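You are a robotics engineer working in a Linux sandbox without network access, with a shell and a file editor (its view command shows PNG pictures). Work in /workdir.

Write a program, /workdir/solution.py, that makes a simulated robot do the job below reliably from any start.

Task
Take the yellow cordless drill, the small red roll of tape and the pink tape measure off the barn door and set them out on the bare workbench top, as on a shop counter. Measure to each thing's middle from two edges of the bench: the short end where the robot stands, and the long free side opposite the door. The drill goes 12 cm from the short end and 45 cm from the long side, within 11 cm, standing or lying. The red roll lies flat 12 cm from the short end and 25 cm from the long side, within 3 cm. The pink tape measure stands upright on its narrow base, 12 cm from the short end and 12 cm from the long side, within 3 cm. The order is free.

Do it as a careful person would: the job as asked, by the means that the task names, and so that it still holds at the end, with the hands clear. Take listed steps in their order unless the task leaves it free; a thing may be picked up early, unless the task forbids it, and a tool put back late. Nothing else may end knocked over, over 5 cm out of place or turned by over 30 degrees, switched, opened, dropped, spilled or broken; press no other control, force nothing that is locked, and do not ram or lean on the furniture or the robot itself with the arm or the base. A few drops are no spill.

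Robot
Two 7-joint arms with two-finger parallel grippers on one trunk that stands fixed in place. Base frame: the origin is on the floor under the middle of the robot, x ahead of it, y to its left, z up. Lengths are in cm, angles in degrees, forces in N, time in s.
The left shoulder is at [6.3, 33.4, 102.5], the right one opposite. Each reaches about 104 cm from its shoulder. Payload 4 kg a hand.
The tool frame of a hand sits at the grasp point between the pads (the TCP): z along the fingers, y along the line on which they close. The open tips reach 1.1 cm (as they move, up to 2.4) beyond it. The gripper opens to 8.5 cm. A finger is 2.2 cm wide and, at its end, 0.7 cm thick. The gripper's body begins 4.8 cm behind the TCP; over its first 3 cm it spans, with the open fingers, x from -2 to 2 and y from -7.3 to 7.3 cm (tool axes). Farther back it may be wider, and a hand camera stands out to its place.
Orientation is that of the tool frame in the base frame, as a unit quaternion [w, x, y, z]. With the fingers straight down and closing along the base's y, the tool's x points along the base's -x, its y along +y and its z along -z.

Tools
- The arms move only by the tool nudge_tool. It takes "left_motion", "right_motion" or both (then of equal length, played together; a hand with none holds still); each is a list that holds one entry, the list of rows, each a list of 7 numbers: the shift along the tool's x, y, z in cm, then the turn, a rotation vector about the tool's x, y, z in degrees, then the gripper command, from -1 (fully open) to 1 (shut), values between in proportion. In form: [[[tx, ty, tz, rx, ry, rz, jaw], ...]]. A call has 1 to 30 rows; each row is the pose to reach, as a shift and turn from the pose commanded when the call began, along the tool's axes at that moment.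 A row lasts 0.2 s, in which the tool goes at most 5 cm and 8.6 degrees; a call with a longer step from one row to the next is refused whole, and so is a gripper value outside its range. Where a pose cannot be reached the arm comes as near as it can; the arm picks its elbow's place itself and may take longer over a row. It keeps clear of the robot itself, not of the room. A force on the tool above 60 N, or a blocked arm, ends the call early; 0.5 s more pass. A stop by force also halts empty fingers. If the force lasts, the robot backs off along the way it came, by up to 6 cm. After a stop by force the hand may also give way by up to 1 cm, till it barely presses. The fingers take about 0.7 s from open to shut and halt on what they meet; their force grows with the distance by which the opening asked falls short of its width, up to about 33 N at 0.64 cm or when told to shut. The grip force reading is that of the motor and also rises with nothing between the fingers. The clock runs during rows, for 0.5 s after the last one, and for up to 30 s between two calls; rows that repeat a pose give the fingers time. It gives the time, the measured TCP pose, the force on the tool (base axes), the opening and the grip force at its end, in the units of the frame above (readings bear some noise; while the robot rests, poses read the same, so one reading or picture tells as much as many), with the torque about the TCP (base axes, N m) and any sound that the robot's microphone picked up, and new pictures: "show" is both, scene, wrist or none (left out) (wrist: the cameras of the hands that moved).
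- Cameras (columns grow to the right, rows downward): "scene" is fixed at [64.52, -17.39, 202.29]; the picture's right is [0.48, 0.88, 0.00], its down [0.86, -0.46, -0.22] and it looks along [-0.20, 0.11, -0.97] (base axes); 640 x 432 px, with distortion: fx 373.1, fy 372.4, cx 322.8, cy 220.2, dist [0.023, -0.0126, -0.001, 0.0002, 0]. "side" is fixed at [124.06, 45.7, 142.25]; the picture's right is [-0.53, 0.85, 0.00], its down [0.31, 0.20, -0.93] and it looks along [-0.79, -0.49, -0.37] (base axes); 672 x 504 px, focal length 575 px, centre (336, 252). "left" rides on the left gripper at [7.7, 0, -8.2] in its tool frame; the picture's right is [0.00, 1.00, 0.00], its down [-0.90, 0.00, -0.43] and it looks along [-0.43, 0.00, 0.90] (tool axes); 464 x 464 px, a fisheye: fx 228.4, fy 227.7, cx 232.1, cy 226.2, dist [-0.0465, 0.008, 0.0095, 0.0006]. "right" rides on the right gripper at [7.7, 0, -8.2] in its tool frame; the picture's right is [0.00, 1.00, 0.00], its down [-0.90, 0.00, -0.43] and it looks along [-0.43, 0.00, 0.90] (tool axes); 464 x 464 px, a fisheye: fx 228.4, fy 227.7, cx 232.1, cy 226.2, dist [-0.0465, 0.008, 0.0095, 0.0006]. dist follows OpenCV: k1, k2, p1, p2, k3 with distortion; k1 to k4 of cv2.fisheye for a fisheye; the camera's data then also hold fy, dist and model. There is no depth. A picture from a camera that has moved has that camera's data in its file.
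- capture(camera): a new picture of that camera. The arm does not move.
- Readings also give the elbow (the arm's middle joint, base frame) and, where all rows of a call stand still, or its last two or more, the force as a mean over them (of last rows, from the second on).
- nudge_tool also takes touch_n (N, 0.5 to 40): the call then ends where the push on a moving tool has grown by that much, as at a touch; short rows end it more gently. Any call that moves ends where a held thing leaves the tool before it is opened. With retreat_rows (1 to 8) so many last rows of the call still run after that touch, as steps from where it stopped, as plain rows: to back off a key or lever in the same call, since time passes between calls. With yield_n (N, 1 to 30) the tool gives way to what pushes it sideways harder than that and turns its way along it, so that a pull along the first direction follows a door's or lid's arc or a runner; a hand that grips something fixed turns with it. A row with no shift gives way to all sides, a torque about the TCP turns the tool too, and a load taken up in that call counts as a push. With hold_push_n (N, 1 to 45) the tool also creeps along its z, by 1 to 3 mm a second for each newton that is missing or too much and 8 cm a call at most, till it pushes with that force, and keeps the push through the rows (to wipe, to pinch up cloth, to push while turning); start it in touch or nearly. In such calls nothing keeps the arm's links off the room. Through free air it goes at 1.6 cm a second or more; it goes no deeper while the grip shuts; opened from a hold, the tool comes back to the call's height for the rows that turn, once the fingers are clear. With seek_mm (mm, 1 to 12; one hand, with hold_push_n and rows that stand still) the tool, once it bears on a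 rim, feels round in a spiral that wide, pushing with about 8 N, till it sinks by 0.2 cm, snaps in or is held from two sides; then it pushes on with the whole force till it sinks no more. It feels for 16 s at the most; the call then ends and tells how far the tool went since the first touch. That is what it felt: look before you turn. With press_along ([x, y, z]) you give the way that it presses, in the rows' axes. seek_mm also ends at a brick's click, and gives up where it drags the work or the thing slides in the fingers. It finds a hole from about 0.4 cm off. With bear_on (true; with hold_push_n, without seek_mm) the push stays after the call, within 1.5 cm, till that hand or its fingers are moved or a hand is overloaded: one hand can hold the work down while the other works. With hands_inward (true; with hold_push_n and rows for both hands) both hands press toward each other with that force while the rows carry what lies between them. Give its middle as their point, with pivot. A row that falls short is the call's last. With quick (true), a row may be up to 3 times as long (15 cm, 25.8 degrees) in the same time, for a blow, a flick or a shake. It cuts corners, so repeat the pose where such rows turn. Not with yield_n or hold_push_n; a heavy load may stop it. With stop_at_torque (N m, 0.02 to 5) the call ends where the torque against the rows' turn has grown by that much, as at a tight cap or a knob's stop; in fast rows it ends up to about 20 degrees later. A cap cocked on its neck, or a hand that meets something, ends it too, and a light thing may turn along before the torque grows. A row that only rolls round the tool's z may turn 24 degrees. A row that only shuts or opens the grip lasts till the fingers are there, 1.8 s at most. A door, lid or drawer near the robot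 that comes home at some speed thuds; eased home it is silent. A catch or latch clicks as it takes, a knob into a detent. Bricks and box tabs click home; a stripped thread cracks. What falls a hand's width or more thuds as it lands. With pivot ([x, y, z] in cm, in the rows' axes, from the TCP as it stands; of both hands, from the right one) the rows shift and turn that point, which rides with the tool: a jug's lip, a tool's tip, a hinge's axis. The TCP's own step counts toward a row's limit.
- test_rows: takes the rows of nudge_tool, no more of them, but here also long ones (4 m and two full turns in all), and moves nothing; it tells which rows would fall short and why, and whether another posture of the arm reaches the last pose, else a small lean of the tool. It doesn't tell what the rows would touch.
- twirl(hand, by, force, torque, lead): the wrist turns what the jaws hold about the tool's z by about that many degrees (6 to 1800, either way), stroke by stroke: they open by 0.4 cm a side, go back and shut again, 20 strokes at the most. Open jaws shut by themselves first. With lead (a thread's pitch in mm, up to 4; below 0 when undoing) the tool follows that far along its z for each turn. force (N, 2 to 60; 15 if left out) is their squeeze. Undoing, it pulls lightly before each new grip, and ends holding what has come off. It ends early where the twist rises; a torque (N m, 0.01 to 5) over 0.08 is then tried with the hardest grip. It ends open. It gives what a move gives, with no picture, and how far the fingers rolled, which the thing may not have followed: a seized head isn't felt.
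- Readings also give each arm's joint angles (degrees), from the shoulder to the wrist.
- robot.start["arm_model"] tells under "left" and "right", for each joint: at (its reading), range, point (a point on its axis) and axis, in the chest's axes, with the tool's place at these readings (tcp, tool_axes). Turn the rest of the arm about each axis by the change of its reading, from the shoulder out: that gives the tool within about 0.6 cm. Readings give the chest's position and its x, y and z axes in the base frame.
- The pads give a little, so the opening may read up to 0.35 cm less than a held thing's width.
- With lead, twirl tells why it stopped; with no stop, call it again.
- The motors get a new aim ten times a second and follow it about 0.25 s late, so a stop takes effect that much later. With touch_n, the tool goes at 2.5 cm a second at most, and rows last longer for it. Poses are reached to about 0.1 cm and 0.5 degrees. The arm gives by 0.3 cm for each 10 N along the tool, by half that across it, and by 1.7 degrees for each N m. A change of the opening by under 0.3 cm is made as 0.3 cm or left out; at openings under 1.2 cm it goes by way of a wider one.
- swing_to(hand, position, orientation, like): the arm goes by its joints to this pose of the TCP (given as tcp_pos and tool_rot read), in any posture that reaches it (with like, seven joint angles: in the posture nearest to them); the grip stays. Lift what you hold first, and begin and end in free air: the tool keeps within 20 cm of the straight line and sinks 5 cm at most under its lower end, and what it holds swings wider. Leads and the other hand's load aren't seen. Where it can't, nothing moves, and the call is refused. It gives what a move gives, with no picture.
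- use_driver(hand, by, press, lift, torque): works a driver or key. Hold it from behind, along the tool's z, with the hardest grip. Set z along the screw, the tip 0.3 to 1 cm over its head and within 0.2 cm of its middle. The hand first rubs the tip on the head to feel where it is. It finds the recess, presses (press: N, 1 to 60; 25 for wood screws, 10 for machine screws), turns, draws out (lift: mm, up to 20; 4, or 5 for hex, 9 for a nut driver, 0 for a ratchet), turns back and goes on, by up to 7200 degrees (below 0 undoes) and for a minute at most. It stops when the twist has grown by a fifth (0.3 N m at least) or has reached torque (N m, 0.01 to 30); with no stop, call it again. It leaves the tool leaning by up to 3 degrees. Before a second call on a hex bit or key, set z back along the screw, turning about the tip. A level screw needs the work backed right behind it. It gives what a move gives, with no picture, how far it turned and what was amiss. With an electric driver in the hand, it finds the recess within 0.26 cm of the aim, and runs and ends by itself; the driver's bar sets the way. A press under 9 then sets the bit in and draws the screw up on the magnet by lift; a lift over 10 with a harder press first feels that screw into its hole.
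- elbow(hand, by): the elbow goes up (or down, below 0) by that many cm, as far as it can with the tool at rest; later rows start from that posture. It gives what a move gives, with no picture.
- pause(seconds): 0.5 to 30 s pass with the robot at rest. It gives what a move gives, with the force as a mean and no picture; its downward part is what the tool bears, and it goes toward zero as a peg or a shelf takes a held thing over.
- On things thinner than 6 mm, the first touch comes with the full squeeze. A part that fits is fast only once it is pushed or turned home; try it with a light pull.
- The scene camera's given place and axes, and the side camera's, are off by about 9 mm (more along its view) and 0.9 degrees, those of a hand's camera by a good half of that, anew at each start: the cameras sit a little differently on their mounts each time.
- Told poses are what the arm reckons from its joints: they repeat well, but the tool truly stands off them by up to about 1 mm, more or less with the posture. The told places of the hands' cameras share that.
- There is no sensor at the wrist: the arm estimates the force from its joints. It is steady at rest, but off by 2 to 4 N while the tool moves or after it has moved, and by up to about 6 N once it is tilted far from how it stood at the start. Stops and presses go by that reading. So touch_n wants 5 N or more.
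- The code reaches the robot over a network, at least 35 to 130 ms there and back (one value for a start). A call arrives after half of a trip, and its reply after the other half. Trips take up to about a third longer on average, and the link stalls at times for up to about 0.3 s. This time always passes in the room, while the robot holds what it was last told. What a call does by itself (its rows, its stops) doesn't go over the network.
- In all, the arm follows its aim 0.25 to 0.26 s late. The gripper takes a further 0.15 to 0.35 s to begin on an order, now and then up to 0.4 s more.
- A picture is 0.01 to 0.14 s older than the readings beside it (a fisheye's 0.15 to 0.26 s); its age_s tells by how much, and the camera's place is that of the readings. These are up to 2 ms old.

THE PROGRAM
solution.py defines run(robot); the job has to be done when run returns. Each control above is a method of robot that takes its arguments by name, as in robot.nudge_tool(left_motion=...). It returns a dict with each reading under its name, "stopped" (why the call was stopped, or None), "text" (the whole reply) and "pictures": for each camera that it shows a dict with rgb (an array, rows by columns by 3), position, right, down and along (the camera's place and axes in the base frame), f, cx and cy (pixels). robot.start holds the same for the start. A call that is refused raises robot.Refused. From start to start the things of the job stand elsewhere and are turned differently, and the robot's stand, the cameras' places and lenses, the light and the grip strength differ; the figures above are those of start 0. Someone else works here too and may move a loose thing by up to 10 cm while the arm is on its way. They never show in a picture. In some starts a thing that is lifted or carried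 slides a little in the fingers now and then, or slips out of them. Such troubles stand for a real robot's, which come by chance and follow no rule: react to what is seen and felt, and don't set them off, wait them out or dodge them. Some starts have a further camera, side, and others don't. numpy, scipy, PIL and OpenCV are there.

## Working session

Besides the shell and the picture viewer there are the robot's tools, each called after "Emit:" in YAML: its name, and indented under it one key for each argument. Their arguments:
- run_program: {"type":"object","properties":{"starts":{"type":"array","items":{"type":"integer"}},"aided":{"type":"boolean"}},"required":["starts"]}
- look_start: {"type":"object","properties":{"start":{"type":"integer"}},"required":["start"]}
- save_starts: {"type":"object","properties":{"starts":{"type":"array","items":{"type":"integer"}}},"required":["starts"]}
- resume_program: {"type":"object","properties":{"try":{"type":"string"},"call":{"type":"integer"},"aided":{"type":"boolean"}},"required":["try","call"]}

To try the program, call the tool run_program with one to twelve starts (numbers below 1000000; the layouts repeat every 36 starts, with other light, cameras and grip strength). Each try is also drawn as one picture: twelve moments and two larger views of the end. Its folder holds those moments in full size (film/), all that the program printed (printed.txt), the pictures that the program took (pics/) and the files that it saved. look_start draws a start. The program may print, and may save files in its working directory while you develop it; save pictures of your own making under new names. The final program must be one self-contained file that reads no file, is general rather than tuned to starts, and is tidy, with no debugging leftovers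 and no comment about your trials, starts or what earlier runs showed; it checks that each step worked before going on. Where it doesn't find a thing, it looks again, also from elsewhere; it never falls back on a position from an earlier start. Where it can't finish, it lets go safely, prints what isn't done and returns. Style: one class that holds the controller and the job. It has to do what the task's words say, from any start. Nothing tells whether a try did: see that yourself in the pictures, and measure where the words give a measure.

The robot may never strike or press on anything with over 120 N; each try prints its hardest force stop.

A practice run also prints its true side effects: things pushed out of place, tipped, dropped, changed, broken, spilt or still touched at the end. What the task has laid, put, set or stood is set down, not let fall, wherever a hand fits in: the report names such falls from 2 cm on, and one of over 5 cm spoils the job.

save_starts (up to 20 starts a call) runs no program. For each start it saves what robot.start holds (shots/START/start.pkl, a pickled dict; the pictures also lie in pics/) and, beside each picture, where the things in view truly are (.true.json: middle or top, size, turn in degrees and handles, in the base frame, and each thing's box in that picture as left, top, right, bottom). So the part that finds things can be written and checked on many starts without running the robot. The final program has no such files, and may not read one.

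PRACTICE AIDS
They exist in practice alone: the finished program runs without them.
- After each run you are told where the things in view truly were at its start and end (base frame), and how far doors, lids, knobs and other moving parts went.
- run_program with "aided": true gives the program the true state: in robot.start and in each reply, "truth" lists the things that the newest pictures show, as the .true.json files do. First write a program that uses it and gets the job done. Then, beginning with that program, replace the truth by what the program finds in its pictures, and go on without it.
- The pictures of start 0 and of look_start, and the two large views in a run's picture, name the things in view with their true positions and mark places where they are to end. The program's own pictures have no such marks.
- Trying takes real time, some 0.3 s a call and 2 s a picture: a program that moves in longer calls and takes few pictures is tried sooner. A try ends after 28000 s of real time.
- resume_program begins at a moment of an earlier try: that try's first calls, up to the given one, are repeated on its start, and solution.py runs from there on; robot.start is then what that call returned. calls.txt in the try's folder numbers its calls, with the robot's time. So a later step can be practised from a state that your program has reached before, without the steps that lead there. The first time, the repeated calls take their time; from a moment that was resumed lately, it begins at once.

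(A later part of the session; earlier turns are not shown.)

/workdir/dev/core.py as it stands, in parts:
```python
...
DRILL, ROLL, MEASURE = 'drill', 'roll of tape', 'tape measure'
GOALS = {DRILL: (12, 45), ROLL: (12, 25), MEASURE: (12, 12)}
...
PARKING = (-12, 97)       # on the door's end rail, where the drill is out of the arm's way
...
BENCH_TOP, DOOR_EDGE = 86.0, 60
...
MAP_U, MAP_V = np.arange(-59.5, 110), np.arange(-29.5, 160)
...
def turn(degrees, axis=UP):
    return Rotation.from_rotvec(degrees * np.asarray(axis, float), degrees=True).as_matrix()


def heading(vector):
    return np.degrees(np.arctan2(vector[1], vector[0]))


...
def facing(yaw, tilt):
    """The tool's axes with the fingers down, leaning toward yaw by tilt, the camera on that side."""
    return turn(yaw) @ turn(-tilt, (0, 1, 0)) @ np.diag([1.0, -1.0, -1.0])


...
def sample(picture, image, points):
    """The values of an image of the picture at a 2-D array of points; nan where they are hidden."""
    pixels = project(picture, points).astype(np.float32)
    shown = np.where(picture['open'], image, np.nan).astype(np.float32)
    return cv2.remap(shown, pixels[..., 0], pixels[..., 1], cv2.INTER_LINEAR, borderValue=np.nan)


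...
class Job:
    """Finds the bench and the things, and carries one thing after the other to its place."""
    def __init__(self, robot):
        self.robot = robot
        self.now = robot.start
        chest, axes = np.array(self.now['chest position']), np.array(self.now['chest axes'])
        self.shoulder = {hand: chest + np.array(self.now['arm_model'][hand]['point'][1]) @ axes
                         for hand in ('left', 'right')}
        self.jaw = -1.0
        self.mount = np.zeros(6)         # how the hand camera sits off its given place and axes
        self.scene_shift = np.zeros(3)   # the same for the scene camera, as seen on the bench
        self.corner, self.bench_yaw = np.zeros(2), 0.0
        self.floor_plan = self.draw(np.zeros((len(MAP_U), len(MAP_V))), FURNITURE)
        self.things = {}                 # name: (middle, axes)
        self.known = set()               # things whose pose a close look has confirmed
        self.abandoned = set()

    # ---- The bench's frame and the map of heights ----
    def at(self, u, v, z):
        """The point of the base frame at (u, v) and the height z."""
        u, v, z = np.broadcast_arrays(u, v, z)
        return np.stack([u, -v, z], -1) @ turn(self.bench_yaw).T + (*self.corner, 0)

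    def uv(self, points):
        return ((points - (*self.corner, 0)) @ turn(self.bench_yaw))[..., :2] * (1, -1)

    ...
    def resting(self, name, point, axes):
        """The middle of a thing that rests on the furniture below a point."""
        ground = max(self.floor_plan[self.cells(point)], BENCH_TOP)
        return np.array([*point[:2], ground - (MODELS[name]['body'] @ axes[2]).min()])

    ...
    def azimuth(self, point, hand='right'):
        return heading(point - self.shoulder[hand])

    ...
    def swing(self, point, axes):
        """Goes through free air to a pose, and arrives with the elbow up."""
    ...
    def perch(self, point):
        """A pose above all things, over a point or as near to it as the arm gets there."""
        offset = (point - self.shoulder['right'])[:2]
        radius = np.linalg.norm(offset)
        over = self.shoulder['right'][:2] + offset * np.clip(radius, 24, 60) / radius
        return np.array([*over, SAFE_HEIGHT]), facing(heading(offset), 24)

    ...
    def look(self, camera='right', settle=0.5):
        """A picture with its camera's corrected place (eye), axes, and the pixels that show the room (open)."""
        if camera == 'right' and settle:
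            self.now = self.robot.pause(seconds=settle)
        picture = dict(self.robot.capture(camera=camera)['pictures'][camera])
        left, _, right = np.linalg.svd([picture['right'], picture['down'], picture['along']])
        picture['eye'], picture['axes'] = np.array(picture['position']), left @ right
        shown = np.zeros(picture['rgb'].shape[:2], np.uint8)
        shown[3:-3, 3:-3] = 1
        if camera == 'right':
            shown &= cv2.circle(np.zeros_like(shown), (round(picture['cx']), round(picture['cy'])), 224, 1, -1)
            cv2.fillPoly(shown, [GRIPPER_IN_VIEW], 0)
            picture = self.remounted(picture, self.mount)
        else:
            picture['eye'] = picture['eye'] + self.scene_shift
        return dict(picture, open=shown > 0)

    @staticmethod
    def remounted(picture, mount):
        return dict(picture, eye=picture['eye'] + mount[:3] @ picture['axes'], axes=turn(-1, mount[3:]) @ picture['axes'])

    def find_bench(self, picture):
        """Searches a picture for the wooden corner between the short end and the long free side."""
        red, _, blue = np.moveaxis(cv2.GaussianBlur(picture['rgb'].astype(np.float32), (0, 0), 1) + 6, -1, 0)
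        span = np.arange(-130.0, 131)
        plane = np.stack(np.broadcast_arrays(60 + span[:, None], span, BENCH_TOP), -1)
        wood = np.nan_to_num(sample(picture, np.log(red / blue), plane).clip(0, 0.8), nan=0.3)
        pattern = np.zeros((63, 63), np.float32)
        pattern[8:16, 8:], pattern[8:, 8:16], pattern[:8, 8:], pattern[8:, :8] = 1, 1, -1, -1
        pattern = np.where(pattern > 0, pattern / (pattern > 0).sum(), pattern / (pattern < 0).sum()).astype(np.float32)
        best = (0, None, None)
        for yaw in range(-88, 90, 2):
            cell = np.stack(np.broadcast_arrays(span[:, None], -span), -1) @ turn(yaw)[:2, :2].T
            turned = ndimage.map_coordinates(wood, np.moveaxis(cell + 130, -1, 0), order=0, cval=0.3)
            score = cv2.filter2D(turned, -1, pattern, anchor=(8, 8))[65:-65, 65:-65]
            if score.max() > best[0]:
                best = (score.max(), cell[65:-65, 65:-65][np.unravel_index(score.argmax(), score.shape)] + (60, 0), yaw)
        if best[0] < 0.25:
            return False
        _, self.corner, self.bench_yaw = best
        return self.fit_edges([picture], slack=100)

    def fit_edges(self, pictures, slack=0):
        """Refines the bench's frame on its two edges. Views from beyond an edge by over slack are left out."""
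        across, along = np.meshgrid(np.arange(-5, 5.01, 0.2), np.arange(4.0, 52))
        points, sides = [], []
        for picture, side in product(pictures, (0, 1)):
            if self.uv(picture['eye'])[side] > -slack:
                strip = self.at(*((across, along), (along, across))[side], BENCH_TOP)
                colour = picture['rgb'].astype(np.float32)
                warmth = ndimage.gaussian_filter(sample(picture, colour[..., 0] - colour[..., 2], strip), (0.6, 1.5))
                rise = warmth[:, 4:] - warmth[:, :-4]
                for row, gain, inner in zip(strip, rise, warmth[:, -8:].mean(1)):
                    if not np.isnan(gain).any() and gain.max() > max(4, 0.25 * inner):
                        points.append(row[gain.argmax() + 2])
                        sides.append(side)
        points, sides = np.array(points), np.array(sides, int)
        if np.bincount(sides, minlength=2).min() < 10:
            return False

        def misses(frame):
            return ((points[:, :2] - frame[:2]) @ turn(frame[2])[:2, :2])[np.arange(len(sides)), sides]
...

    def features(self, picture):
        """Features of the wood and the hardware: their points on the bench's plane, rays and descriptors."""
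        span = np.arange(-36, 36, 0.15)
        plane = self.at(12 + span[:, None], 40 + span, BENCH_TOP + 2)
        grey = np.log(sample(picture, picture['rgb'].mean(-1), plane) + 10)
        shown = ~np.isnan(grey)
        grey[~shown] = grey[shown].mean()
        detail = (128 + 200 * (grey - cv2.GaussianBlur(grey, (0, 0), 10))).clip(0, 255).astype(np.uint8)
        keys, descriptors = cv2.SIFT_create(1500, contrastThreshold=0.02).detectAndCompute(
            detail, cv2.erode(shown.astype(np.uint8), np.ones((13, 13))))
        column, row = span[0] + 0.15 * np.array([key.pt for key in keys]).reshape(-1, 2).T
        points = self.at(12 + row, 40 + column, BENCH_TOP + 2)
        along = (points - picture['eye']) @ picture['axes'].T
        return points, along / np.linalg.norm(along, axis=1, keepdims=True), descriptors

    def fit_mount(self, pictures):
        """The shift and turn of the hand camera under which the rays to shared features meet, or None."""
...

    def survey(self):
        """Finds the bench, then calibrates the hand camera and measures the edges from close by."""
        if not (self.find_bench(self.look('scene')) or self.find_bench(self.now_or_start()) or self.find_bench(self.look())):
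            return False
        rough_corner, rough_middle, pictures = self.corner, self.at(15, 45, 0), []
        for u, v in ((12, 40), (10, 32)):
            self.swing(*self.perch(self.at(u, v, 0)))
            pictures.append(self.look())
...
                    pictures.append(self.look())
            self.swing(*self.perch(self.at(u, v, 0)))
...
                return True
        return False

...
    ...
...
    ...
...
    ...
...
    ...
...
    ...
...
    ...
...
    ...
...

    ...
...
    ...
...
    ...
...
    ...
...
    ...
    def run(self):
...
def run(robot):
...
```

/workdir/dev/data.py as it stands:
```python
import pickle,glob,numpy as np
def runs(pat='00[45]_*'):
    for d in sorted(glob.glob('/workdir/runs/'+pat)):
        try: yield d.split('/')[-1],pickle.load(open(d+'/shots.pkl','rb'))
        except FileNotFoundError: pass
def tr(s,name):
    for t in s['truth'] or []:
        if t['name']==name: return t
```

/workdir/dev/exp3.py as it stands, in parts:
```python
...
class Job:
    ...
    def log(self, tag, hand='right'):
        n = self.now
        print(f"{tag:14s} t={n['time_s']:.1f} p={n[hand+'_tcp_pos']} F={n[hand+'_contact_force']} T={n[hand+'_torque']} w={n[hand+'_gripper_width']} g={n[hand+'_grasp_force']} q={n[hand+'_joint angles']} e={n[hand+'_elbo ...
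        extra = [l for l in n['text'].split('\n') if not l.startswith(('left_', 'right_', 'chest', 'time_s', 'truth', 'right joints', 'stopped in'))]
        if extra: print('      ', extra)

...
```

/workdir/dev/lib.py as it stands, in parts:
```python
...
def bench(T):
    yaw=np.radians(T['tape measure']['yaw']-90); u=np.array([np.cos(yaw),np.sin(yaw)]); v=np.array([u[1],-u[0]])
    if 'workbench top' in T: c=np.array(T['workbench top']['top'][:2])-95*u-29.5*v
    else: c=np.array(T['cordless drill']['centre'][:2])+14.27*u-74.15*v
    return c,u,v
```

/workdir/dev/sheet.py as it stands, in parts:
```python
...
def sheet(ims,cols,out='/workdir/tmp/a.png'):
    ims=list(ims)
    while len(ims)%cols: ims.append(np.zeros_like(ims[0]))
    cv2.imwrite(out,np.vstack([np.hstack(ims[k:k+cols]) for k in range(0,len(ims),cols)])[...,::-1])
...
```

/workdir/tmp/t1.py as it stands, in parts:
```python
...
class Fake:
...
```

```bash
            views = [(u, v, 25, roll) for roll in (-135, -45, 45, 135)] + [(u + 12, v - 4, 55, 0), (u - 2, v - 22, 45, 0)]
            for u_view, v_view, tilt, roll in views:
                point = self.at(u_view, v_view, BENCH_TOP + 21)
                if self.swing(point, facing(self.azimuth(point), tilt) @ turn(roll)):
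                    pictures.append(self.look())
            self.swing(*self.perch(self.at(u, v, 0)))
            mount = self.fit_mount(pictures)
            if mount is not None and self.fit_edges([self.remounted(picture, mount) for picture in pictures]):
                self.mount, self.scene_shift = mount, self.at(15, 45, 0) - rough_middle
                return True
        return False

    def now_or_start(self):
        return self.look('scene')

    def spot(self, name, picture):
        """The rough place of the largest patch of a thing's colour in the working area, or None."""
        mask = cv2.morphologyEx(colour_mask(picture, name).astype(np.uint8), cv2.MORPH_CLOSE, np.ones((5, 5)))
        count, _, stats, centres = cv2.connectedComponentsWithStats(mask)
        if count < 2:
            return None
        along = rays(picture, centres[1:])
        distance = ((111 if name == DRILL else 91.5) - picture['eye'][2]) / np.minimum(along[:, 2], -0.1)
        points = picture['eye'] + along * distance[:, None]
        u, v = self.uv(points).T
        area = stats[1:, cv2.CC_STAT_AREA] * (distance / picture['f']) ** 2
        area *= (u > -30) & (u < np.where(v > DOOR_EDGE - 4, 70, 45)) & (v > -3) & (v < 130)
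        return points[area.argmax()] if area.max() > 6 else None

    def outline(self, name, picture, near, radius):
        """The tangents to a thing's patch within a radius of a point, and which of them the gripper cuts."""
        mask = colour_mask(picture, name)
        count, labels, stats, centres = cv2.connectedComponentsWithStats(mask.astype(np.uint8))
        if count < 2:
            return None
        along, area = rays(picture, centres[1:]), stats[1:, cv2.CC_STAT_AREA]
        area = area * (np.linalg.norm(np.cross(along, near - picture['eye']), axis=1) < radius)
        if area.max() < 60:
            return None
        distance = np.linalg.norm(near - picture['eye'])
        beside = np.linalg.norm(np.cross(along, along[area.argmax()]), axis=1) * distance < 5.5
        in_open = np.bincount(labels[picture['open']], minlength=count)[1:] > 0.3 * area
        keep = (area == area.max()) | (beside & in_open & (area > 0.04 * area.max()))
        rim = np.vstack(cv2.findContours(np.r_[0, keep][labels].astype(np.uint8), cv2.RETR_EXTERNAL,
                                         cv2.CHAIN_APPROX_NONE)[0])[:, 0]
        along = rays(picture, rim)
        basis = Rotation.align_vectors([along.mean(0), picture['axes'][0]], [UP, (1, 0, 0)], [1e3, 1])[0].as_matrix()
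        local = along @ basis
        extent = local[:, :2] / local[:, 2:] @ COMPASS
        column, row = rim[extent.argmax(0)].T
        return dict(picture=picture, mask=mask, basis=basis, extent=extent.max(0), whole=picture['open'][row, column])

    @staticmethod
    def overhang(name, outlines, middle, axes):
        """By how many cm the model at a pose stands out beyond each tangent."""
        points, misses = middle + MODELS[name]['coloured'] @ axes.T, []
        for seen in outlines:
            local = (points - seen['picture']['eye']) @ seen['basis']
            miss = ((local[:, :2] / local[:, 2:].clip(1) @ COMPASS).max(0) - seen['extent']) * abs(local[:, 2].mean())
            misses.append(np.where(seen['whole'], miss, np.minimum(miss, 0)))
        return np.concatenate(misses)

    def fit(self, name, outlines, middle, axes):
        """Slides and turns a resting thing onto its outlines. Gives the misfit in cm and the pose."""
        def posed(change):
            return middle + (*change[:2], 0), turn(10 * change[2]) @ axes

        for _ in range(2):
            middle = self.resting(name, middle, axes)
            result = least_squares(lambda x: np.r_[self.overhang(name, outlines, *posed(x)), 0.03 * x], np.zeros(3),
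                                   loss='soft_l1', f_scale=0.1, max_nfev=25)
            middle, axes = posed(result.x)
            if abs(self.resting(name, middle, axes)[2] - middle[2]) < 0.1:
                break
        counted = max(sum(seen['whole'].sum() for seen in outlines), 1)
        return abs(self.overhang(name, outlines, middle, axes)).clip(0, 1).sum() / counted, middle, axes

    @staticmethod
    def wrong_marks(name, outlines, middle, axes):
        """How many of the marks in view contradict a pose."""
        wrong = 0
        for seen, (point, normal, coloured) in product(outlines, MODELS[name]['marks']):
            point = middle + axes @ point
            sight = seen['picture']['eye'] - point
            if sight @ axes @ normal > 0.25 * np.linalg.norm(sight):
                wrong += abs(sample(seen['picture'], seen['mask'], point[None, None])[0, 0] - coloured) > 0.5
        return wrong

    def recognise(self, name, outlines):
        """The misfit and pose of the way of resting that suits the outlines best."""
        eye, sight = outlines[0]['picture']['eye'], outlines[0]['basis'][:, 2]
        fits = []
        for rest, yaw in product(MODELS[name]['rests'], range(0, 360, 45)):
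            axes = turn(self.bench_yaw + yaw) @ rest
            height = self.resting(name, self.things[name][0], axes)[2]
            fits.append(self.fit(name, outlines, eye + sight * (height - eye[2]) / sight[2], axes))
        return min(fits, key=lambda fit: fit[0] + 0.03 * self.wrong_marks(name, outlines, *fit[1:]))

    def inspect(self, name):
        """Looks at a thing's rough place from two sides, and measures its pose."""
        near, outlines = self.things[name][0], []
        yaw, heights = self.azimuth(near), self.terrain(5)
        for side in (10, -10) if name == DRILL else (28, -28):
            for tilt in range(20, 75, 5):
                axes = turn(side, turn(yaw)[:, 0]) @ facing(yaw, tilt)
                point = near - 16 * axes[:, 2]
                point += UP * max(0, 3 + self.sunk(point + HAND @ axes.T, heights))
                if self.joints(point, axes) is not None:
                    if self.travel(point, axes):
                        outlines.append(self.outline(name, self.look(), near, 13))
                    break
        outlines = [seen for seen in outlines if seen and seen['whole'].mean() > 0.4]
        if not outlines:
            return False
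        misfit, *self.things[name] = self.recognise(name, outlines)
        if misfit < 0.25:
            self.known.add(name)
        return name in self.known

    def find(self, name):
        """Measures a thing's pose: where it was last seen, else where any camera sees it from above."""
        self.known.discard(name)
        if name in self.things and self.inspect(name):
            return True
        for lookout in ((12, 40), (5, 70), (30, 65), (-8, 95), (12, 15)):
            if self.pose()[0][2] < SAFE_HEIGHT - 3:
                self.swing(*self.perch(self.pose()[0]))
            self.swing(*self.perch(self.at(*lookout, 0)))
            for camera in ('right', 'scene'):
                point = self.spot(name, self.look(camera))
                if point is not None:
                    self.things[name] = (self.resting(name, point, np.eye(3)), np.eye(3))
                    if self.inspect(name):
                        return True
                    break
        return False

    def glance(self):
        """Checks in the scene picture that the things are where they are believed to be."""
        picture = self.look('scene')
        for name in GOALS:
            point = self.spot(name, picture)
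            if point is not None and (name not in self.things or np.hypot(*(point - self.things[name][0])[:2]) > 4.5):
                self.things[name] = (self.resting(name, point, np.eye(3)), np.eye(3))
                self.known.discard(name)

    def confirm(self, name, leeway):
        """Refines a thing's pose in a new picture. False if it is not within the leeway of where it was."""
        middle, axes = self.things[name]
        seen = self.outline(name, self.look(), middle, 6)
        if seen:
            misfit, *pose = self.fit(name, [seen], middle, axes)
            if misfit < 0.25 and np.linalg.norm(pose[0] - middle) < leeway:
                if seen['whole'].mean() > 0.6:
                    self.things[name] = (pose[0], axes if name == ROLL and axes[2, 2] > 0.9 else pose[1])
                return True
        self.known.discard(name)
        return False

    # ---- Planning ----

    def grasps(self, name):
        """The ways to hold a thing as it rests now: the tool's yaw, tilt and point, and the opening."""
        middle, axes = self.things[name]
        if name == DRILL:
            for tilt in (18, 24, 30):
                yield heading(axes[:, 0]), tilt, middle + axes @ (1.3, 0, 0.4), 6.8
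            return
        if name == ROLL and axes[2, 2] > 0.9:
            spans = [(self.azimuth(middle) + yaw, 6.1) for yaw in range(90, 270, 15)]
        else:
            widths = np.ptp(MODELS[name]['body'], axis=0)
            spans = [(heading(axis), width) for axis, width in zip(axes.T, widths) if abs(axis[2]) < 0.1]
        ground = middle[2] + (MODELS[name]['body'] @ axes[2]).min()
        for (across, width), side, tilt in product(spans, (-90, 90), range(-40, 65, 5)):
            tool = facing(across + side, tilt)
            tips = np.interp(width, (3, 6.2, 8.5), (2.4, 1.85, 1.1))
            lowest = ground + 0.25 - tips * tool[2, 2] + 1.1 * abs(tool[2, 0])
            point = middle + 0.4 * UP * (name == MEASURE and axes[2, 2] > 0.9)
            if point[2] < lowest - 0.5:
                point = point - 0.012 * tilt * turn(across + side)[:, 0]
            yield across + side, tilt, np.array([*point[:2], max(point[2], lowest)]), width

    def plan(self, name, place, stand_up):
        """The best grasp with which the hand reaches both the thing and the place, or None."""
        middle, axes = self.things[name]
        heights, target = self.terrain(1, without=name), self.at(*place, 0)
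        plans = []
        for yaw, tilt, point, width in self.grasps(name):
            tool = facing(yaw, tilt)
            crosswise = abs(axes[:, 2] @ tool[:, 1]) > 0.5
            if stand_up and crosswise:
                continue
            pitch = np.degrees(np.arctan2(axes[:, 2] @ turn(yaw)[:, 0], axes[2, 2])).clip(-90, 90) * stand_up
            for twist in (0,) if stand_up or crosswise else (-90, 90):
                end_yaw = self.azimuth(target) + twist
                end_tool = facing(end_yaw, tilt + pitch)
                carried = end_tool @ tool.T
                end = self.resting(name, target, carried @ axes) + carried @ (point - middle)
                poses = [(point, tool), (end, end_tool)]
                poses += [(p + offset, r) for p, r in poses for offset in (3 * UP, -STANDOFF * r[:, 2])]
                if (-40 <= tilt + pitch <= 72 and all(self.joints(*pose) is not None for pose in poses)
                        and all(self.sunk(p + HAND @ r.T, heights) < -0.2 for p, r in poses)):
                    cost = abs(tilt - 20) + abs(tilt + pitch - 20) + 0.4 * abs(wrap(yaw - self.azimuth(point)))
                    cost += 0.1 * abs(wrap(end_yaw - yaw))
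                    plans.append(dict(cost=cost, yaw=yaw, tilt=tilt, point=point, width=width, pitch=pitch,
                                      end=end, end_yaw=end_yaw))
        return min(plans, key=lambda plan: plan['cost'], default=None)

    def route(self, name, start, end):
        """Points about 1 cm apart from start to end, along which a thing would fall as little as can be."""
        radius = int(np.hypot(*MODELS[name]['body'][MODELS[name]['body'][:, 2] < 0].T[:2]).clip(0, 6).max())
        drop = self.terrain(radius + 2, without=name) + self.widen(-self.floor_plan, MODELS[name]['foot'])
        cost = 1 + 3 * drop.clip(0, 15) + 3 * (self.widen(-self.floor_plan, 8) == 0)
        index = np.arange(cost.size).reshape(cost.shape)
        inner = index[2:-2, 2:-2].ravel()
        graph = sparse.csr_matrix((cost.size, cost.size))
        for du, dv in ((1, 0), (0, 1), (1, 1), (1, -1), (2, 1), (2, -1), (1, 2), (1, -2)):
            other = inner + du * cost.shape[1] + dv
            graph += sparse.csr_matrix((np.hypot(du, dv) * (cost.flat[inner] + cost.flat[other]), (inner, other)), graph.shape)
        nodes = [index[self.cells(start)]]
        ahead = dijkstra(graph, directed=False, indices=index[self.cells(end)], return_predecessors=True)[1]
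        while ahead[nodes[-1]] >= 0:
            nodes.append(ahead[nodes[-1]])
        rows, columns = np.unravel_index(nodes, cost.shape)
        line = np.vstack([start[:2], self.at(MAP_U[rows], MAP_V[columns], 0)[1:-1, :2], end[:2]])
        length = np.r_[0, np.cumsum(np.linalg.norm(np.diff(line, axis=0), axis=1))]
        marks = np.linspace(0, length[-1], int(length[-1]) + 2)
        line = np.stack([np.interp(marks, length, column) for column in line.T], -1)
        return np.vstack([start[:2], ndimage.gaussian_filter1d(line, 1.5, axis=0, mode='nearest')[1:-1], end[:2]])

    def legs(self, name, plan, held):
        """Cuts the carry into legs that end over level ground: (poses, whether it passes over a drop)."""
        start, tool = self.pose()
        line = self.route(name, start, plan['end'])
        parts = np.linspace(0, 1, len(line))
        tools = [turn(part * wrap(plan['end_yaw'] - plan['yaw'])) @ facing(plan['yaw'], plan['tilt'] + plan['pitch'])
                 for part in parts]
        pitching = [facing(plan['yaw'], plan['tilt'] + part * plan['pitch'])
                    for part in np.linspace(0, 1, int(abs(plan['pitch']) / 6))]
        tools = np.array(pitching + tools)
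        line = np.c_[np.vstack([line[:1]] * len(pitching) + [line]), np.zeros(len(tools))]
        body = held[0] + MODELS[name]['body'] @ held[1].T
        heights = self.terrain(2, without=name)
        lowest = np.maximum(self.sunk(line[:, None] + body @ tools.transpose(0, 2, 1), heights) + CARRY_GAP,
                            self.sunk(line[:, None] + HAND @ tools.transpose(0, 2, 1), heights) + 0.5)
        apart = abs(np.arange(len(line))[:, None] - np.arange(len(line)))
        line[:, 2] = (lowest - 1.5 * (apart - 1).clip(0)).max(1)
        footing = -self.widen(-self.floor_plan, MODELS[name]['foot'])[self.cells(line + tools @ held[0])]
        exposed = line[:, 2] + (body @ tools[:, 2].T).min(0) - footing > CARRY_GAP + 0.5
        longest, legs, first = 8 if name == DRILL else 25, [], 0
        for last in range(1, len(line)):
            if last == len(line) - 1 or not exposed[last] and (
                    exposed[last - 1] or exposed[last + 1] or last - first >= longest):
                legs.append((list(zip(line[first:last + 1], tools[first:last + 1])), exposed[first:last + 1].any()))
                first = last
        return legs

    # ---- Handling ----

    def load(self):
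        return -self.now['right_contact_force'][2]

    def view_of_held(self, name):
        """The tangents, in pixels, to the thing between the fingers."""
        mask = colour_mask(self.look(settle=0), name)
        count, labels, stats, _ = cv2.connectedComponentsWithStats(mask.astype(np.uint8))
        between = np.bincount(labels[200:370, 180:284].ravel(), minlength=count)
        rows, columns = np.nonzero(mask & (between > 150)[labels])
        return (np.c_[columns, rows] @ COMPASS).max(0, initial=-1000)

    def approach(self, name, plan):
        """Brings the open fingers round a thing, checking on the way that it has stayed where it was."""
        middle, axes = self.things[name]
        offset, tool = axes.T @ (plan['point'] - middle), axes.T @ facing(plan['yaw'], plan['tilt'])
        if not self.travel(plan['point'] - STANDOFF * (axes @ tool)[:, 2], axes @ tool):
            return False
        for distance in (7, 0):
            if not self.confirm(name, 1.2):
                return False
            middle, axes = self.things[name]
            way = [(middle + axes @ (offset - along * tool[:, 2]), axes @ tool) for along in (distance + 5, distance)]
            if not self.move(way, step=0.6, touch_n=8):
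                return False
        plan['yaw'] = heading((axes @ tool)[:, 1]) + 90
        pose = self.things[name]
        there = self.confirm(name, 0.8)
        self.things[name] = pose
        return there

    def carry(self, name, plan):
        """Shuts the fingers and carries the thing over its place. Stops where it slides or snags."""
        empty = self.load()
        self.grip(1.0)
        width = self.now['right_gripper_width']
        if abs(width - plan['width']) > 0.5:
            return False
        (point, tool), (middle, axes) = self.pose(), self.things[name]
        held = (tool.T @ (middle - point), tool.T @ axes)
        view = None if name == DRILL else self.view_of_held(name)

        def still_held():
            point, tool = self.pose()
            self.things[name] = (point + tool @ held[0], tool @ held[1])
            if abs(self.now['right_gripper_width'] - width) > 0.25:
                return False
            if name == DRILL:
                return self.load() - empty > 9
            return np.percentile(abs(self.view_of_held(name) - view), 70) < 6

        legs = self.legs(name, plan, held)
        lifted = (point + UP * CARRY_GAP, tool)
        for _ in range(2 if name == DRILL else 1):
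            self.move([lifted], step=0.6)
        for way, exposed in legs:
            if not still_held():
                return False
            care = dict(touch_n=9) if name == DRILL and not exposed else {}
            if not self.move(way, step=0.5 if care else 2.2, spin=5, **care):
                if exposed and still_held():
                    self.move(way[:1], step=2.2)
                if not (still_held() and care):
                    return False
        return still_held()

    def set_down(self, name, empty):
        """Lowers what the fingers hold until the furniture bears it."""
        middle, axes = self.things[name]
        floor = self.pose()[0][2] - (middle - self.resting(name, middle, axes))[2]
        for push in (7, 12):
            gap = self.pose()[0][2] - floor
            if gap > 0.25 and (name != DRILL or self.load() - empty > 9):
                self.shift(-UP * (gap + 0.3), step=0.3, touch_n=push)
        for _ in range(3):
            if name == DRILL and self.load() - empty > 4:
                self.shift(-UP * (self.load() - empty) / 33, step=0.2)
        self.things[name] = (self.resting(name, middle, axes), axes)

    def let_go(self, name, empty):
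        """Sets down what is still between the fingers, opens them and draws the hand back."""
        holding = self.jaw > 0 and self.now['right_gripper_width'] > 1.2
        if holding:
            self.set_down(name, empty)
            self.grip(-1.0)
        point, tool = self.pose()
        back = point - STANDOFF * tool[:, 2]
        rise = 6 * UP if self.jaw > 0 or holding else -6 * tool[:, 2]
        self.move([(point + rise, tool), (np.array([*back[:2], max(back[2], point[2] + 9)]), tool)], step=1.5)
        if self.jaw > 0:
            self.grip(-1.0)

    def transfer(self, name, place):
        """One attempt to bring a thing to a place. False if the hand has no way to take it."""
        plan = self.plan(name, place, True)
        if plan is None and self.things[name][1][2, 2] < 0.9:
            plan = self.plan(name, TURNING_SPOT, False)
        if plan is None:
            return False
        near = self.approach(name, plan)
        empty = self.load()
        arrived = near and self.carry(name, plan)
        if near or np.linalg.norm(self.pose()[0] - plan['point']) < STANDOFF - 2:
            self.let_go(name, empty)
        if not (arrived and self.confirm(name, 1.5)):
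            self.known.discard(name)
        return True

    # ---- The job ----

    def distance(self, name, place):
        return np.linalg.norm(self.uv(self.things[name][0]) - place) if name in self.things else np.inf

    def done(self, name):
        return (name in self.known and self.distance(name, GOALS[name]) < TOLERANCE[name]
                and (name == DRILL or self.things[name][1][2, 2] > 0.9))

    def next_step(self):
        """The thing to see to next and where it goes, or None. The tall drill goes last and waits aside."""
        small = [name for name in (ROLL, MEASURE) if not self.done(name) and name not in self.abandoned]
        if not small:
            return None if self.done(DRILL) or DRILL in self.abandoned else (DRILL, GOALS[DRILL])
        name = min(small, key=lambda name: self.distance(name, (0, DOOR_EDGE)))
        parked = DRILL in self.known and self.distance(DRILL, PARKING) < 7
        behind_it = self.distance(DRILL, GOALS[DRILL]) < 8 and self.distance(name, (12, 10)) < 20
        return (name, GOALS[name]) if parked or behind_it or DRILL in self.abandoned else (DRILL, PARKING)

    def work(self):
        checked = False
        for _ in range(60):
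            self.glance()
            step = self.next_step()
            if step is None:
                if checked:
                    return
                checked = all([self.find(name) for name in GOALS if name not in self.abandoned])
            elif step[0] not in self.known:
                if not self.find(step[0]):
                    self.abandoned.add(step[0])
            else:
                checked = False
                if not self.transfer(*step):
                    self.abandoned.add(step[0])

    def run(self):
        if not (self.make_room() and self.survey()):
            print('Not done: the bench could not be measured, so nothing was moved.')
            return
        self.work()
        self.travel(*self.perch(self.at(0, 40, 0)))
        missing = [name for name in GOALS if not self.done(name)]
        print('Not done: ' + ', '.join(missing) + ' not in place.' if missing else 'All three things are in place.')


def run(robot):
    Job(robot).run()
E
cat > tmp/t1.py <<'E'
import sys; sys.path.insert(0,'/workdir/dev')
import time,numpy as np,lib,core
from core import *
class Fake:
    Refused=Exception
    def __init__(s,start): s.start=start; s.pic=None
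    def capture(s,camera): return {'pictures':{camera:s.pic or s.start['pictures'][camera]}}
    def pause(s,seconds): return s.start
if __name__=='__main__':
  for i in lib.ids():
    s,T=lib.load(i); c,u,v=lib.bench(T); j=Job(Fake(s)); t=time.time()
    p=j.look('scene'); ok=j.find_bench(p)
    out=[]
    for n,N in ((DRILL,'cordless drill'),(ROLL,'insulating tape'),(MEASURE,'tape measure')):
        q=j.spot(n,p); d=np.array(T[N]['centre'][:2])-c
        out.append(None if q is None else (j.uv(q)-[d@u,d@v]).round(1).tolist())
    print(i,ok,(j.corner-c).round(1),round(j.bench_yaw-heading(u),1),out,round(time.time()-t,1))
E
python3 tmp/t1.py
```

```text
0 True [-1.5  0.7] 0.2 [[-1.5, 0.6], [0.1, -0.4], [0.2, 0.0]] 0.5
1 True [-0.6  0.7] -0.3 [[-0.5, 1.2], [0.1, -0.5], [1.4, 0.9]] 0.4
2 False [ 1.9 -0.9] -2.0 [[-1.0, 2.9], [1.4, -0.4], [2.2, 1.2]] 0.3
3 True [  0.5 -59.2] 89.5 [None, [-9.3, -60.6], [-34.1, -37.4]] 0.3
4 True [ 0.7 -0.2] -1.0 [[-2.0, 0.6], [0.6, -0.8], [0.7, 0.2]] 0.3
5 True [-3.  -2.7] 0.3 [[-1.3, 0.5], [0.6, -0.2], [1.1, 0.8]] 0.3
6 True [0.2 0.9] 0.0 [[-3.0, 1.0], [0.6, 0.3], [1.0, 0.7]] 0.4
7 True [-43.6 -42.3] 89.5 [None, [-22.3, -55.5], [-56.3, -25.8]] 0.3
8 True [-0.1 -1.2] -0.3 [[-1.1, 0.4], [0.3, -0.8], [0.9, 0.5]] 0.4
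9 True [-2.2  2.8] -0.4 [[-1.2, 3.4], [1.1, 0.5], [1.3, 0.8]] 0.3
10 True [-1.2 -0.3] 0.0 [[-1.9, 0.8], [0.4, -0.9], [0.3, 0.1]] 0.4
12 True [ -0.2 -59.8] 89.7 [None, [-7.1, -59.2], [-41.1, -42.5]] 0.4
13 True [ 1.4 -0.3] -0.3 [[-1.6, 0.6], [0.6, -0.2], [0.8, 0.7]] 0.4
14 True [0.1 0.2] -0.4 [[-1.5, 3.5], [1.0, 1.2], [1.8, 2.9]] 0.4
15 True [ 0.6 -1.5] 0.3 [None, [0.4, -0.4], [1.0, 1.0]] 0.4
16 True [ 0.1 -3.1] -1.1 [[-0.9, -0.9], [0.5, -1.2], [0.9, -1.1]] 0.4
17 True [-0.6 -1.6] -0.3 [[0.8, -0.7], [0.7, -1.4], [1.9, -0.8]] 0.4
18 True [ 0.6 -3. ] -1.0 [[-2.0, -0.4], [0.1, -0.9], [-0.0, -0.6]] 0.5
19 True [-1.   2.6] 1.0 [[-2.1, 1.3], [0.3, 0.7], [0.3, 1.2]] 0.5
20 True [-1.7 -0.4] -0.5 [[-2.2, 3.5], [0.7, -0.4], [0.5, 0.6]] 0.4
21 True [-0.9  0. ] -0.3 [[-1.4, 0.2], [0.3, -0.6], [0.4, 0.1]] 0.4
22 True [-2.5 -0.2] 0.3 [[-1.1, 0.3], [0.6, -0.2], [0.9, -0.2]] 0.5
23 True [  0.4 -59. ] 90.0 [None, [-23.6, -57.4], [-46.6, -34.5]] 0.5
```

```bash
cd /workdir; python3 - <<'E'
import re
s=open('dev/core.py').read()
s=s.replace("""            score = cv2.filter2D(turned, -1, pattern, anchor=(8, 8))[65:-65, 65:-65]
            if score.max() > best[0]:
                best = (score.max(), cell[65:-65, 65:-65][np.unravel_index(score.argmax(), score.shape)] + (60, 0), yaw)
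""","""            corners = cell + (60, 0)
            ahead, aside = np.moveaxis(corners @ turn(yaw)[:2, :2], -1, 0)
            robot_at_end = (ahead > 20) & (ahead < 90) & (aside > -20) & (aside < 80)
            score = cv2.filter2D(turned, -1, pattern, anchor=(8, 8)) * robot_at_end
            if score.max() > best[0]:
                best = (score.max(), corners[np.unravel_index(score.argmax(), score.shape)], yaw)
""")
s=s.replace("        if best[0] < 0.25:","        self.best=best\n        if best[0] < 0.25:")
open('dev/core.py','w').write(s)
E
sed -i 's/print(i,ok,/print(i,ok,round(j.best[0],2),/' tmp/t1.py; python3 tmp/t1.py
python3 - <<'E'
import sys; sys.path.insert(0,'/workdir/dev')
import lib,cv2; from sheet import sheet
sheet([lib.load(i)[0]['pictures']['scene']['rgb'] for i in (2,3,7,14,16,20)],3)
E
```

```text
0 True 0.5 [-1.5  0.7] 0.2 [[-1.5, 0.6], [0.1, -0.4], [0.2, 0.0]] 0.5
1 True 0.5 [-0.6  0.7] -0.3 [[-0.5, 1.2], [0.1, -0.5], [1.4, 0.9]] 0.5
2 False 0.44 [ 1.9 -0.9] -2.0 [[-1.0, 2.9], [1.4, -0.4], [2.2, 1.2]] 0.5
3 False 0.32 [ 1.  -1.1] 0.0 [[-2.7, 0.6], [-0.1, -1.1], [-0.3, 0.5]] 0.5
4 True 0.41 [ 0.7 -0.2] -1.0 [[-2.0, 0.6], [0.6, -0.8], [0.7, 0.2]] 0.5
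5 True 0.49 [-3.  -2.7] 0.3 [[-1.3, 0.5], [0.6, -0.2], [1.1, 0.8]] 0.5
6 True 0.49 [0.2 0.9] 0.0 [[-3.0, 1.0], [0.6, 0.3], [1.0, 0.7]] 0.5
7 False 0.37 [-3.9 -4.2] -1.0 [[-2.4, -2.1], [0.1, -4.9], [1.6, -3.6]] 0.5
8 True 0.42 [-0.1 -1.2] -0.3 [[-1.1, 0.4], [0.3, -0.8], [0.9, 0.5]] 0.5
9 True 0.5 [-2.2  2.8] -0.4 [[-1.2, 3.4], [1.1, 0.5], [1.3, 0.8]] 0.5
10 True 0.44 [-1.2 -0.3] 0.0 [[-1.9, 0.8], [0.4, -0.9], [0.3, 0.1]] 0.6
12 False 0.34 [-0.1 -1.1] 0.0 [[-2.1, 1.6], [0.4, -0.4], [0.9, 1.2]] 0.5
13 True 0.49 [ 1.4 -0.3] -0.3 [[-1.6, 0.6], [0.6, -0.2], [0.8, 0.7]] 0.6
14 True 0.46 [0.1 0.2] -0.4 [[-1.5, 3.5], [1.0, 1.2], [1.8, 2.9]] 0.5
15 True 0.49 [ 0.6 -1.5] 0.3 [None, [0.4, -0.4], [1.0, 1.0]] 0.5
16 True 0.48 [ 0.1 -3.1] -1.1 [[-0.9, -0.9], [0.5, -1.2], [0.9, -1.1]] 0.5
17 True 0.48 [-0.6 -1.6] -0.3 [[0.8, -0.7], [0.7, -1.4], [1.9, -0.8]] 0.4
18 True 0.49 [ 0.6 -3. ] -1.0 [[-2.0, -0.4], [0.1, -0.9], [-0.0, -0.6]] 0.4
19 True 0.49 [-1.   2.6] 1.0 [[-2.1, 1.3], [0.3, 0.7], [0.3, 1.2]] 0.4
20 True 0.47 [-1.7 -0.4] -0.5 [[-2.2, 3.5], [0.7, -0.4], [0.5, 0.6]] 0.4
21 True 0.49 [-0.9  0. ] -0.3 [[-1.4, 0.2], [0.3, -0.6], [0.4, 0.1]] 0.4
22 True 0.49 [-2.5 -0.2] 0.3 [[-1.1, 0.3], [0.6, -0.2], [0.9, -0.2]] 0.4
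23 False 0.39 [ 1.4 -0.6] -2.0 [[1.5, 2.0], [1.7, -1.2], [2.6, -0.7]] 0.4
```

View /workdir/tmp/a.png

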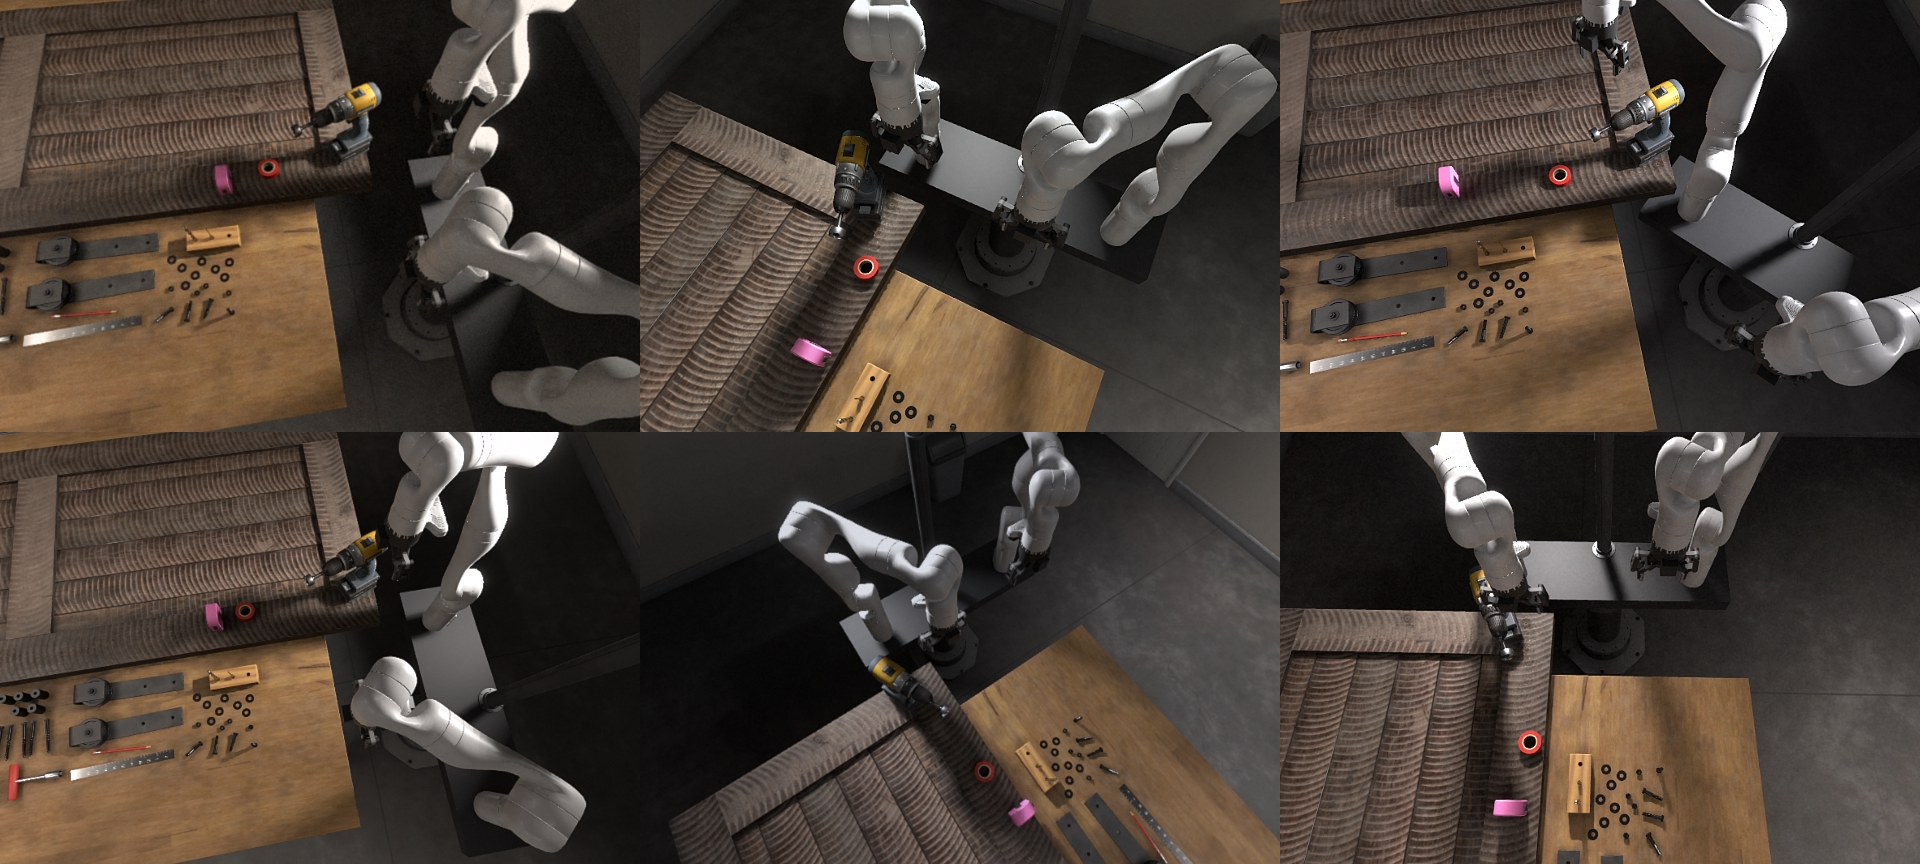

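```bash
cd /workdir; python3 - <<'E'
s=open('dev/core.py').read()
a=s.index('    def find_bench'); b=s.index('    def features')
s=s[:a]+'''    def find_bench(self, picture):
        """Searches a picture for the layout of yellowish bench, brown door and grey floor."""
        red, _, blue = np.moveaxis(cv2.GaussianBlur(picture['rgb'].astype(np.float32), (0, 0), 1) + 6, -1, 0)
        span = np.arange(-160.0, 161)
        plane = np.stack(np.broadcast_arrays(60 + span[:, None], span, BENCH_TOP + 1), -1)
        warmth = sample(picture, np.log(red / blue), plane)
        warmth = (warmth - np.nanpercentile(warmth, 15)).clip(0, 0.8)
        layout = np.select([self.floor_plan > BENCH_TOP, self.floor_plan > 0], [0.3, 0.65]).astype(np.float32)
        anchor, best = (int(-MAP_V[0]), int(-MAP_U[0])), 0
        for yaw in range(-88, 90, 2):
            cell = np.stack(np.broadcast_arrays(span[:, None], -span), -1) @ turn(yaw)[:2, :2].T
            turned = ndimage.map_coordinates(warmth, np.moveaxis(cell - span[0], -1, 0), order=0, cval=np.nan)
            shown = np.isfinite(turned).astype(np.float32)
            score = (cv2.filter2D(np.nan_to_num(turned), -1, 2 * layout, anchor=anchor)
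                     - cv2.filter2D(shown, -1, layout ** 2, anchor=anchor))
            corners = cell + (60, 0)
            ahead, aside = np.moveaxis(corners @ turn(yaw)[:2, :2], -1, 0)
            score *= (ahead > 20) & (ahead < 90) & (aside > -20) & (aside < 80)   # the robot stands at this end
            if score.max() > best:
                best = score.max()
                self.corner, self.bench_yaw = corners[np.unravel_index(score.argmax(), score.shape)], yaw
        self.best = best / np.nansum(warmth ** 2)
        return best > 0.4 * np.nansum(warmth ** 2)

    def fit_edges(self, pictures):
        """Refines the bench's frame on its two edges, in pictures taken from over its top."""
        across, along = np.meshgrid(np.arange(-6, 6.01, 0.2), np.arange(4.0, 52))
        points, sides = [], []
        for picture, side in product(pictures, (0, 1)):
            if self.uv(picture['eye'])[side] > 0:
                strip = self.at(*((across, along), (along, across))[side], BENCH_TOP)
                colour = picture['rgb'].astype(np.float32)
                warmth = ndimage.gaussian_filter(sample(picture, colour[..., 0] - colour[..., 2], strip), (0.6, 1.5))
                rise = warmth[:, 4:] - warmth[:, :-4]
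                for row, gain, inner in zip(strip, rise, warmth[:, -8:].mean(1)):
                    if not np.isnan(gain).any() and gain.max() > max(4, 0.25 * inner):
                        points.append(row[gain.argmax() + 2])
                        sides.append(side)
        points, sides = np.array(points), np.array(sides, int)
        if np.bincount(sides, minlength=2).min() < 20:
            return False

        def misses(frame):
            return ((points[:, :2] - frame[:2]) @ turn(frame[2])[:2, :2])[np.arange(len(sides)), sides]

        frame = np.r_[self.corner, self.bench_yaw]
        for scale in (1.0, 0.25):
            frame = least_squares(misses, frame, loss='cauchy', f_scale=scale).x
        self.corner, self.bench_yaw = frame[:2], frame[2]
        return np.bincount(sides[abs(misses(frame)) < 0.6], minlength=2).min() >= 20

'''+s[b:]
a=s.index('    def survey'); b=s.index('    def spot')
s=s[:a]+'''    def survey(self):
        """Finds the bench, then calibrates the hand camera and measures the edges from close by."""
        if not (self.find_bench(self.look('scene')) or self.find_bench(self.look())):
            return False
        pictures = []
        for u, v in ((12, 40), (10, 32)):
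            self.swing(*self.perch(self.at(u, v, 0)))
            pictures.append(self.look())
            views = [(u, v, 25, roll) for roll in (-135, -45, 45, 135)] + [(u + 12, v - 4, 55, 0), (u - 2, v - 22, 45, 0)]
            for u_view, v_view, tilt, roll in views:
                point = self.at(u_view, v_view, BENCH_TOP + 21)
                if self.swing(point, facing(self.azimuth(point), tilt) @ turn(roll)):
                    pictures.append(self.look())
            self.swing(*self.perch(self.at(u, v + 10, 0)))
            mount = self.fit_mount(pictures)
            if mount is not None and self.fit_edges([self.remounted(picture, mount) for picture in pictures]):
                self.mount = mount
                return True
        return False

'''+s[b:]
a=s.index('    def glance'); b=s.index('    def confirm')
s=s[:a]+'''    def glance(self):
        """Notes in the scene picture the things that have not been seen yet or have been moved."""
        picture = self.look('scene')
        for name in GOALS:
            point = self.spot(name, picture)
            if point is not None:
                if name not in self.things or np.linalg.norm(point - self.in_scene.get(name, point)) > 3:
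                    self.suppose(name, point)
                self.in_scene[name] = point

    def suppose(self, name, point):
        self.things[name] = (self.resting(name, point, np.eye(3)), np.eye(3))
        self.known.discard(name)

'''+s[b:]
s=s.replace("""                    self.things[name] = (self.resting(name, point, np.eye(3)), np.eye(3))
                    if self.inspect(name):""","""                    self.suppose(name, point)
                    if self.inspect(name):""")
s=s.replace("""        self.scene_shift = np.zeros(3)   # the same for the scene camera, as seen on the bench
""","")
s=s.replace("""        self.abandoned = set()
""","""        self.in_scene = {}               # name: where the scene camera last saw it
        self.abandoned = set()
""")
s=s.replace("""        else:
            picture['eye'] = picture['eye'] + self.scene_shift
""","")
s=s.replace("""        near = self.approach(name, plan)
""","""        self.in_scene.pop(name, None)
        near = self.approach(name, plan)
""")
a=s.index('    def work'); b=s.index('    def run(self)')
s=s[:a]+'''    def work(self):
        picture, checked = self.look(), False
        for name in (ROLL, MEASURE):
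            point = self.spot(name, picture)
            if point is not None:
                self.suppose(name, point)
        for _ in range(60):
            self.glance()
            step = self.next_step()
            needed = [DRILL] if step == (DRILL, PARKING) else GOALS
            unknown = [name for name in needed if name not in self.known | self.abandoned]
            if unknown:
                self.abandoned.update(name for name in unknown if not self.find(name))
            elif step:
                checked = False
                if not self.transfer(*step):
                    self.abandoned.add(step[0])
            elif checked:
                return
            else:
                checked = all([self.find(name) for name in GOALS if name not in self.abandoned])

'''+s[b:]
open('dev/core.py','w').write(s)
E
python3 tmp/t1.py
cat > tmp/t2.py <<'E'
import sys; sys.path.insert(0,'/workdir/tmp')
from t1 import *
from data import *
for r,S in runs('006_*'):
    i=int(r.split('start')[1]); s,T=lib.load(i); c,u,v=lib.bench(T); f=Fake(s); j=Job(f)
    j.find_bench(j.look('scene')); P=[]
    for x in S[:7]: f.pic=x['pic']; P.append(j.look())
    t=time.time(); m=j.fit_mount(P); ok=j.fit_edges([j.remounted(p,m) for p in P]); print(r,m.round(2),ok,(j.corner-c).round(2),round(j.bench_yaw-heading(u),2),time.time()-t)
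    j.mount=m
    for n,N,ks in ((DRILL,'cordless drill',(9,10)),(DRILL,'cordless drill',(9,)),(ROLL,'insulating tape',(0,8)),(MEASURE,'tape measure',(7,0)),(MEASURE,'tape measure',(7,))):
        j.suppose(n,np.array(T[N]['centre'])+[2,2,0]); O=[]
        for k in ks: f.pic=S[k]['pic']; O.append(j.outline(n,j.look(),j.things[n][0],13))
        O=[o for o in O if o]; t=time.time()
        if not O: continue
        e,mid,ax=j.recognise(n,O); print('   ',n,len(O),round(e,3),(mid-T[N]['centre']).round(2),round(heading(ax[:,0])-T[N]['yaw'],1),ax[2,2].round(1),j.wrong_marks(n,O,mid,ax),round(time.time()-t,2))
E
python3 tmp/t2.py
```

```text
006_start2 [-0.09  0.27  0.16 -0.15  0.5   0.27] True [-0.21 -0.43] -0.24 0.9788355827331543
    drill 2 0.148 [-0.11  0.05  7.2 ] -90.4 1.0 0 0.05
    drill 1 0.067 [-0.13  0.01  7.2 ] -90.5 1.0 0 0.03
    roll of tape 2 0.143 [-0.08 -0.18  0.05] 287.7 1.0 0 0.09
    tape measure 2 0.092 [0.07 0.07 0.  ] 0.6 1.0 0 0.23
    tape measure 1 0.058 [0.13 0.05 0.  ] 1.0 1.0 0 0.21
006_start22 [ 0.6   0.37 -0.2  -0.27 -0.02 -0.28] True [-0.32 -0.39] -0.03 0.6293661594390869
    drill 2 0.128 [-0.03 -0.06  7.2 ] -90.6 1.0 1 0.05
    drill 1 0.053 [-1.02 -0.52  7.2 ] -270.2 1.0 1 0.04
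    roll of tape 2 0.161 [-0.11 -0.22  0.05] 6.7 1.0 0 0.1
    tape measure 2 0.119 [ 0.06 -0.23  0.  ] -2.1 1.0 0 0.25
    tape measure 1 0.08 [ 0.07 -0.23  0.  ] -2.4 1.0 0 0.27
006_start7 [-0.09  0.02  0.1  -0.31 -0.34 -0.04] True [-1.09  0.49] 1.39 0.6689531803131104
    drill 2 0.134 [-0.82  0.52  7.2 ] 90.8 1.0 1 0.06
    drill 1 0.067 [-0.03  0.14  7.2 ] -90.0 1.0 1 0.05
    roll of tape 2 0.22 [-0.31  0.07  0.05] 35.3 1.0 0 0.1
    tape measure 2 0.149 [-0.01  0.11  0.  ] -2.1 1.0 0 0.28
    tape measure 1 0.087 [0.01 0.08 0.  ] -2.2 1.0 0 0.21Traceback (most recent call last):
  File "/workdir/tmp/t1.py", line 17, in <module>
    print(i,ok,round(j.best[0],2),(j.corner-c).round(1),round(j.bench_yaw-heading(u),1),out,round(time.time()-t,1))
                     ~~~~~~^^^
IndexError: invalid index to scalar variable.
```

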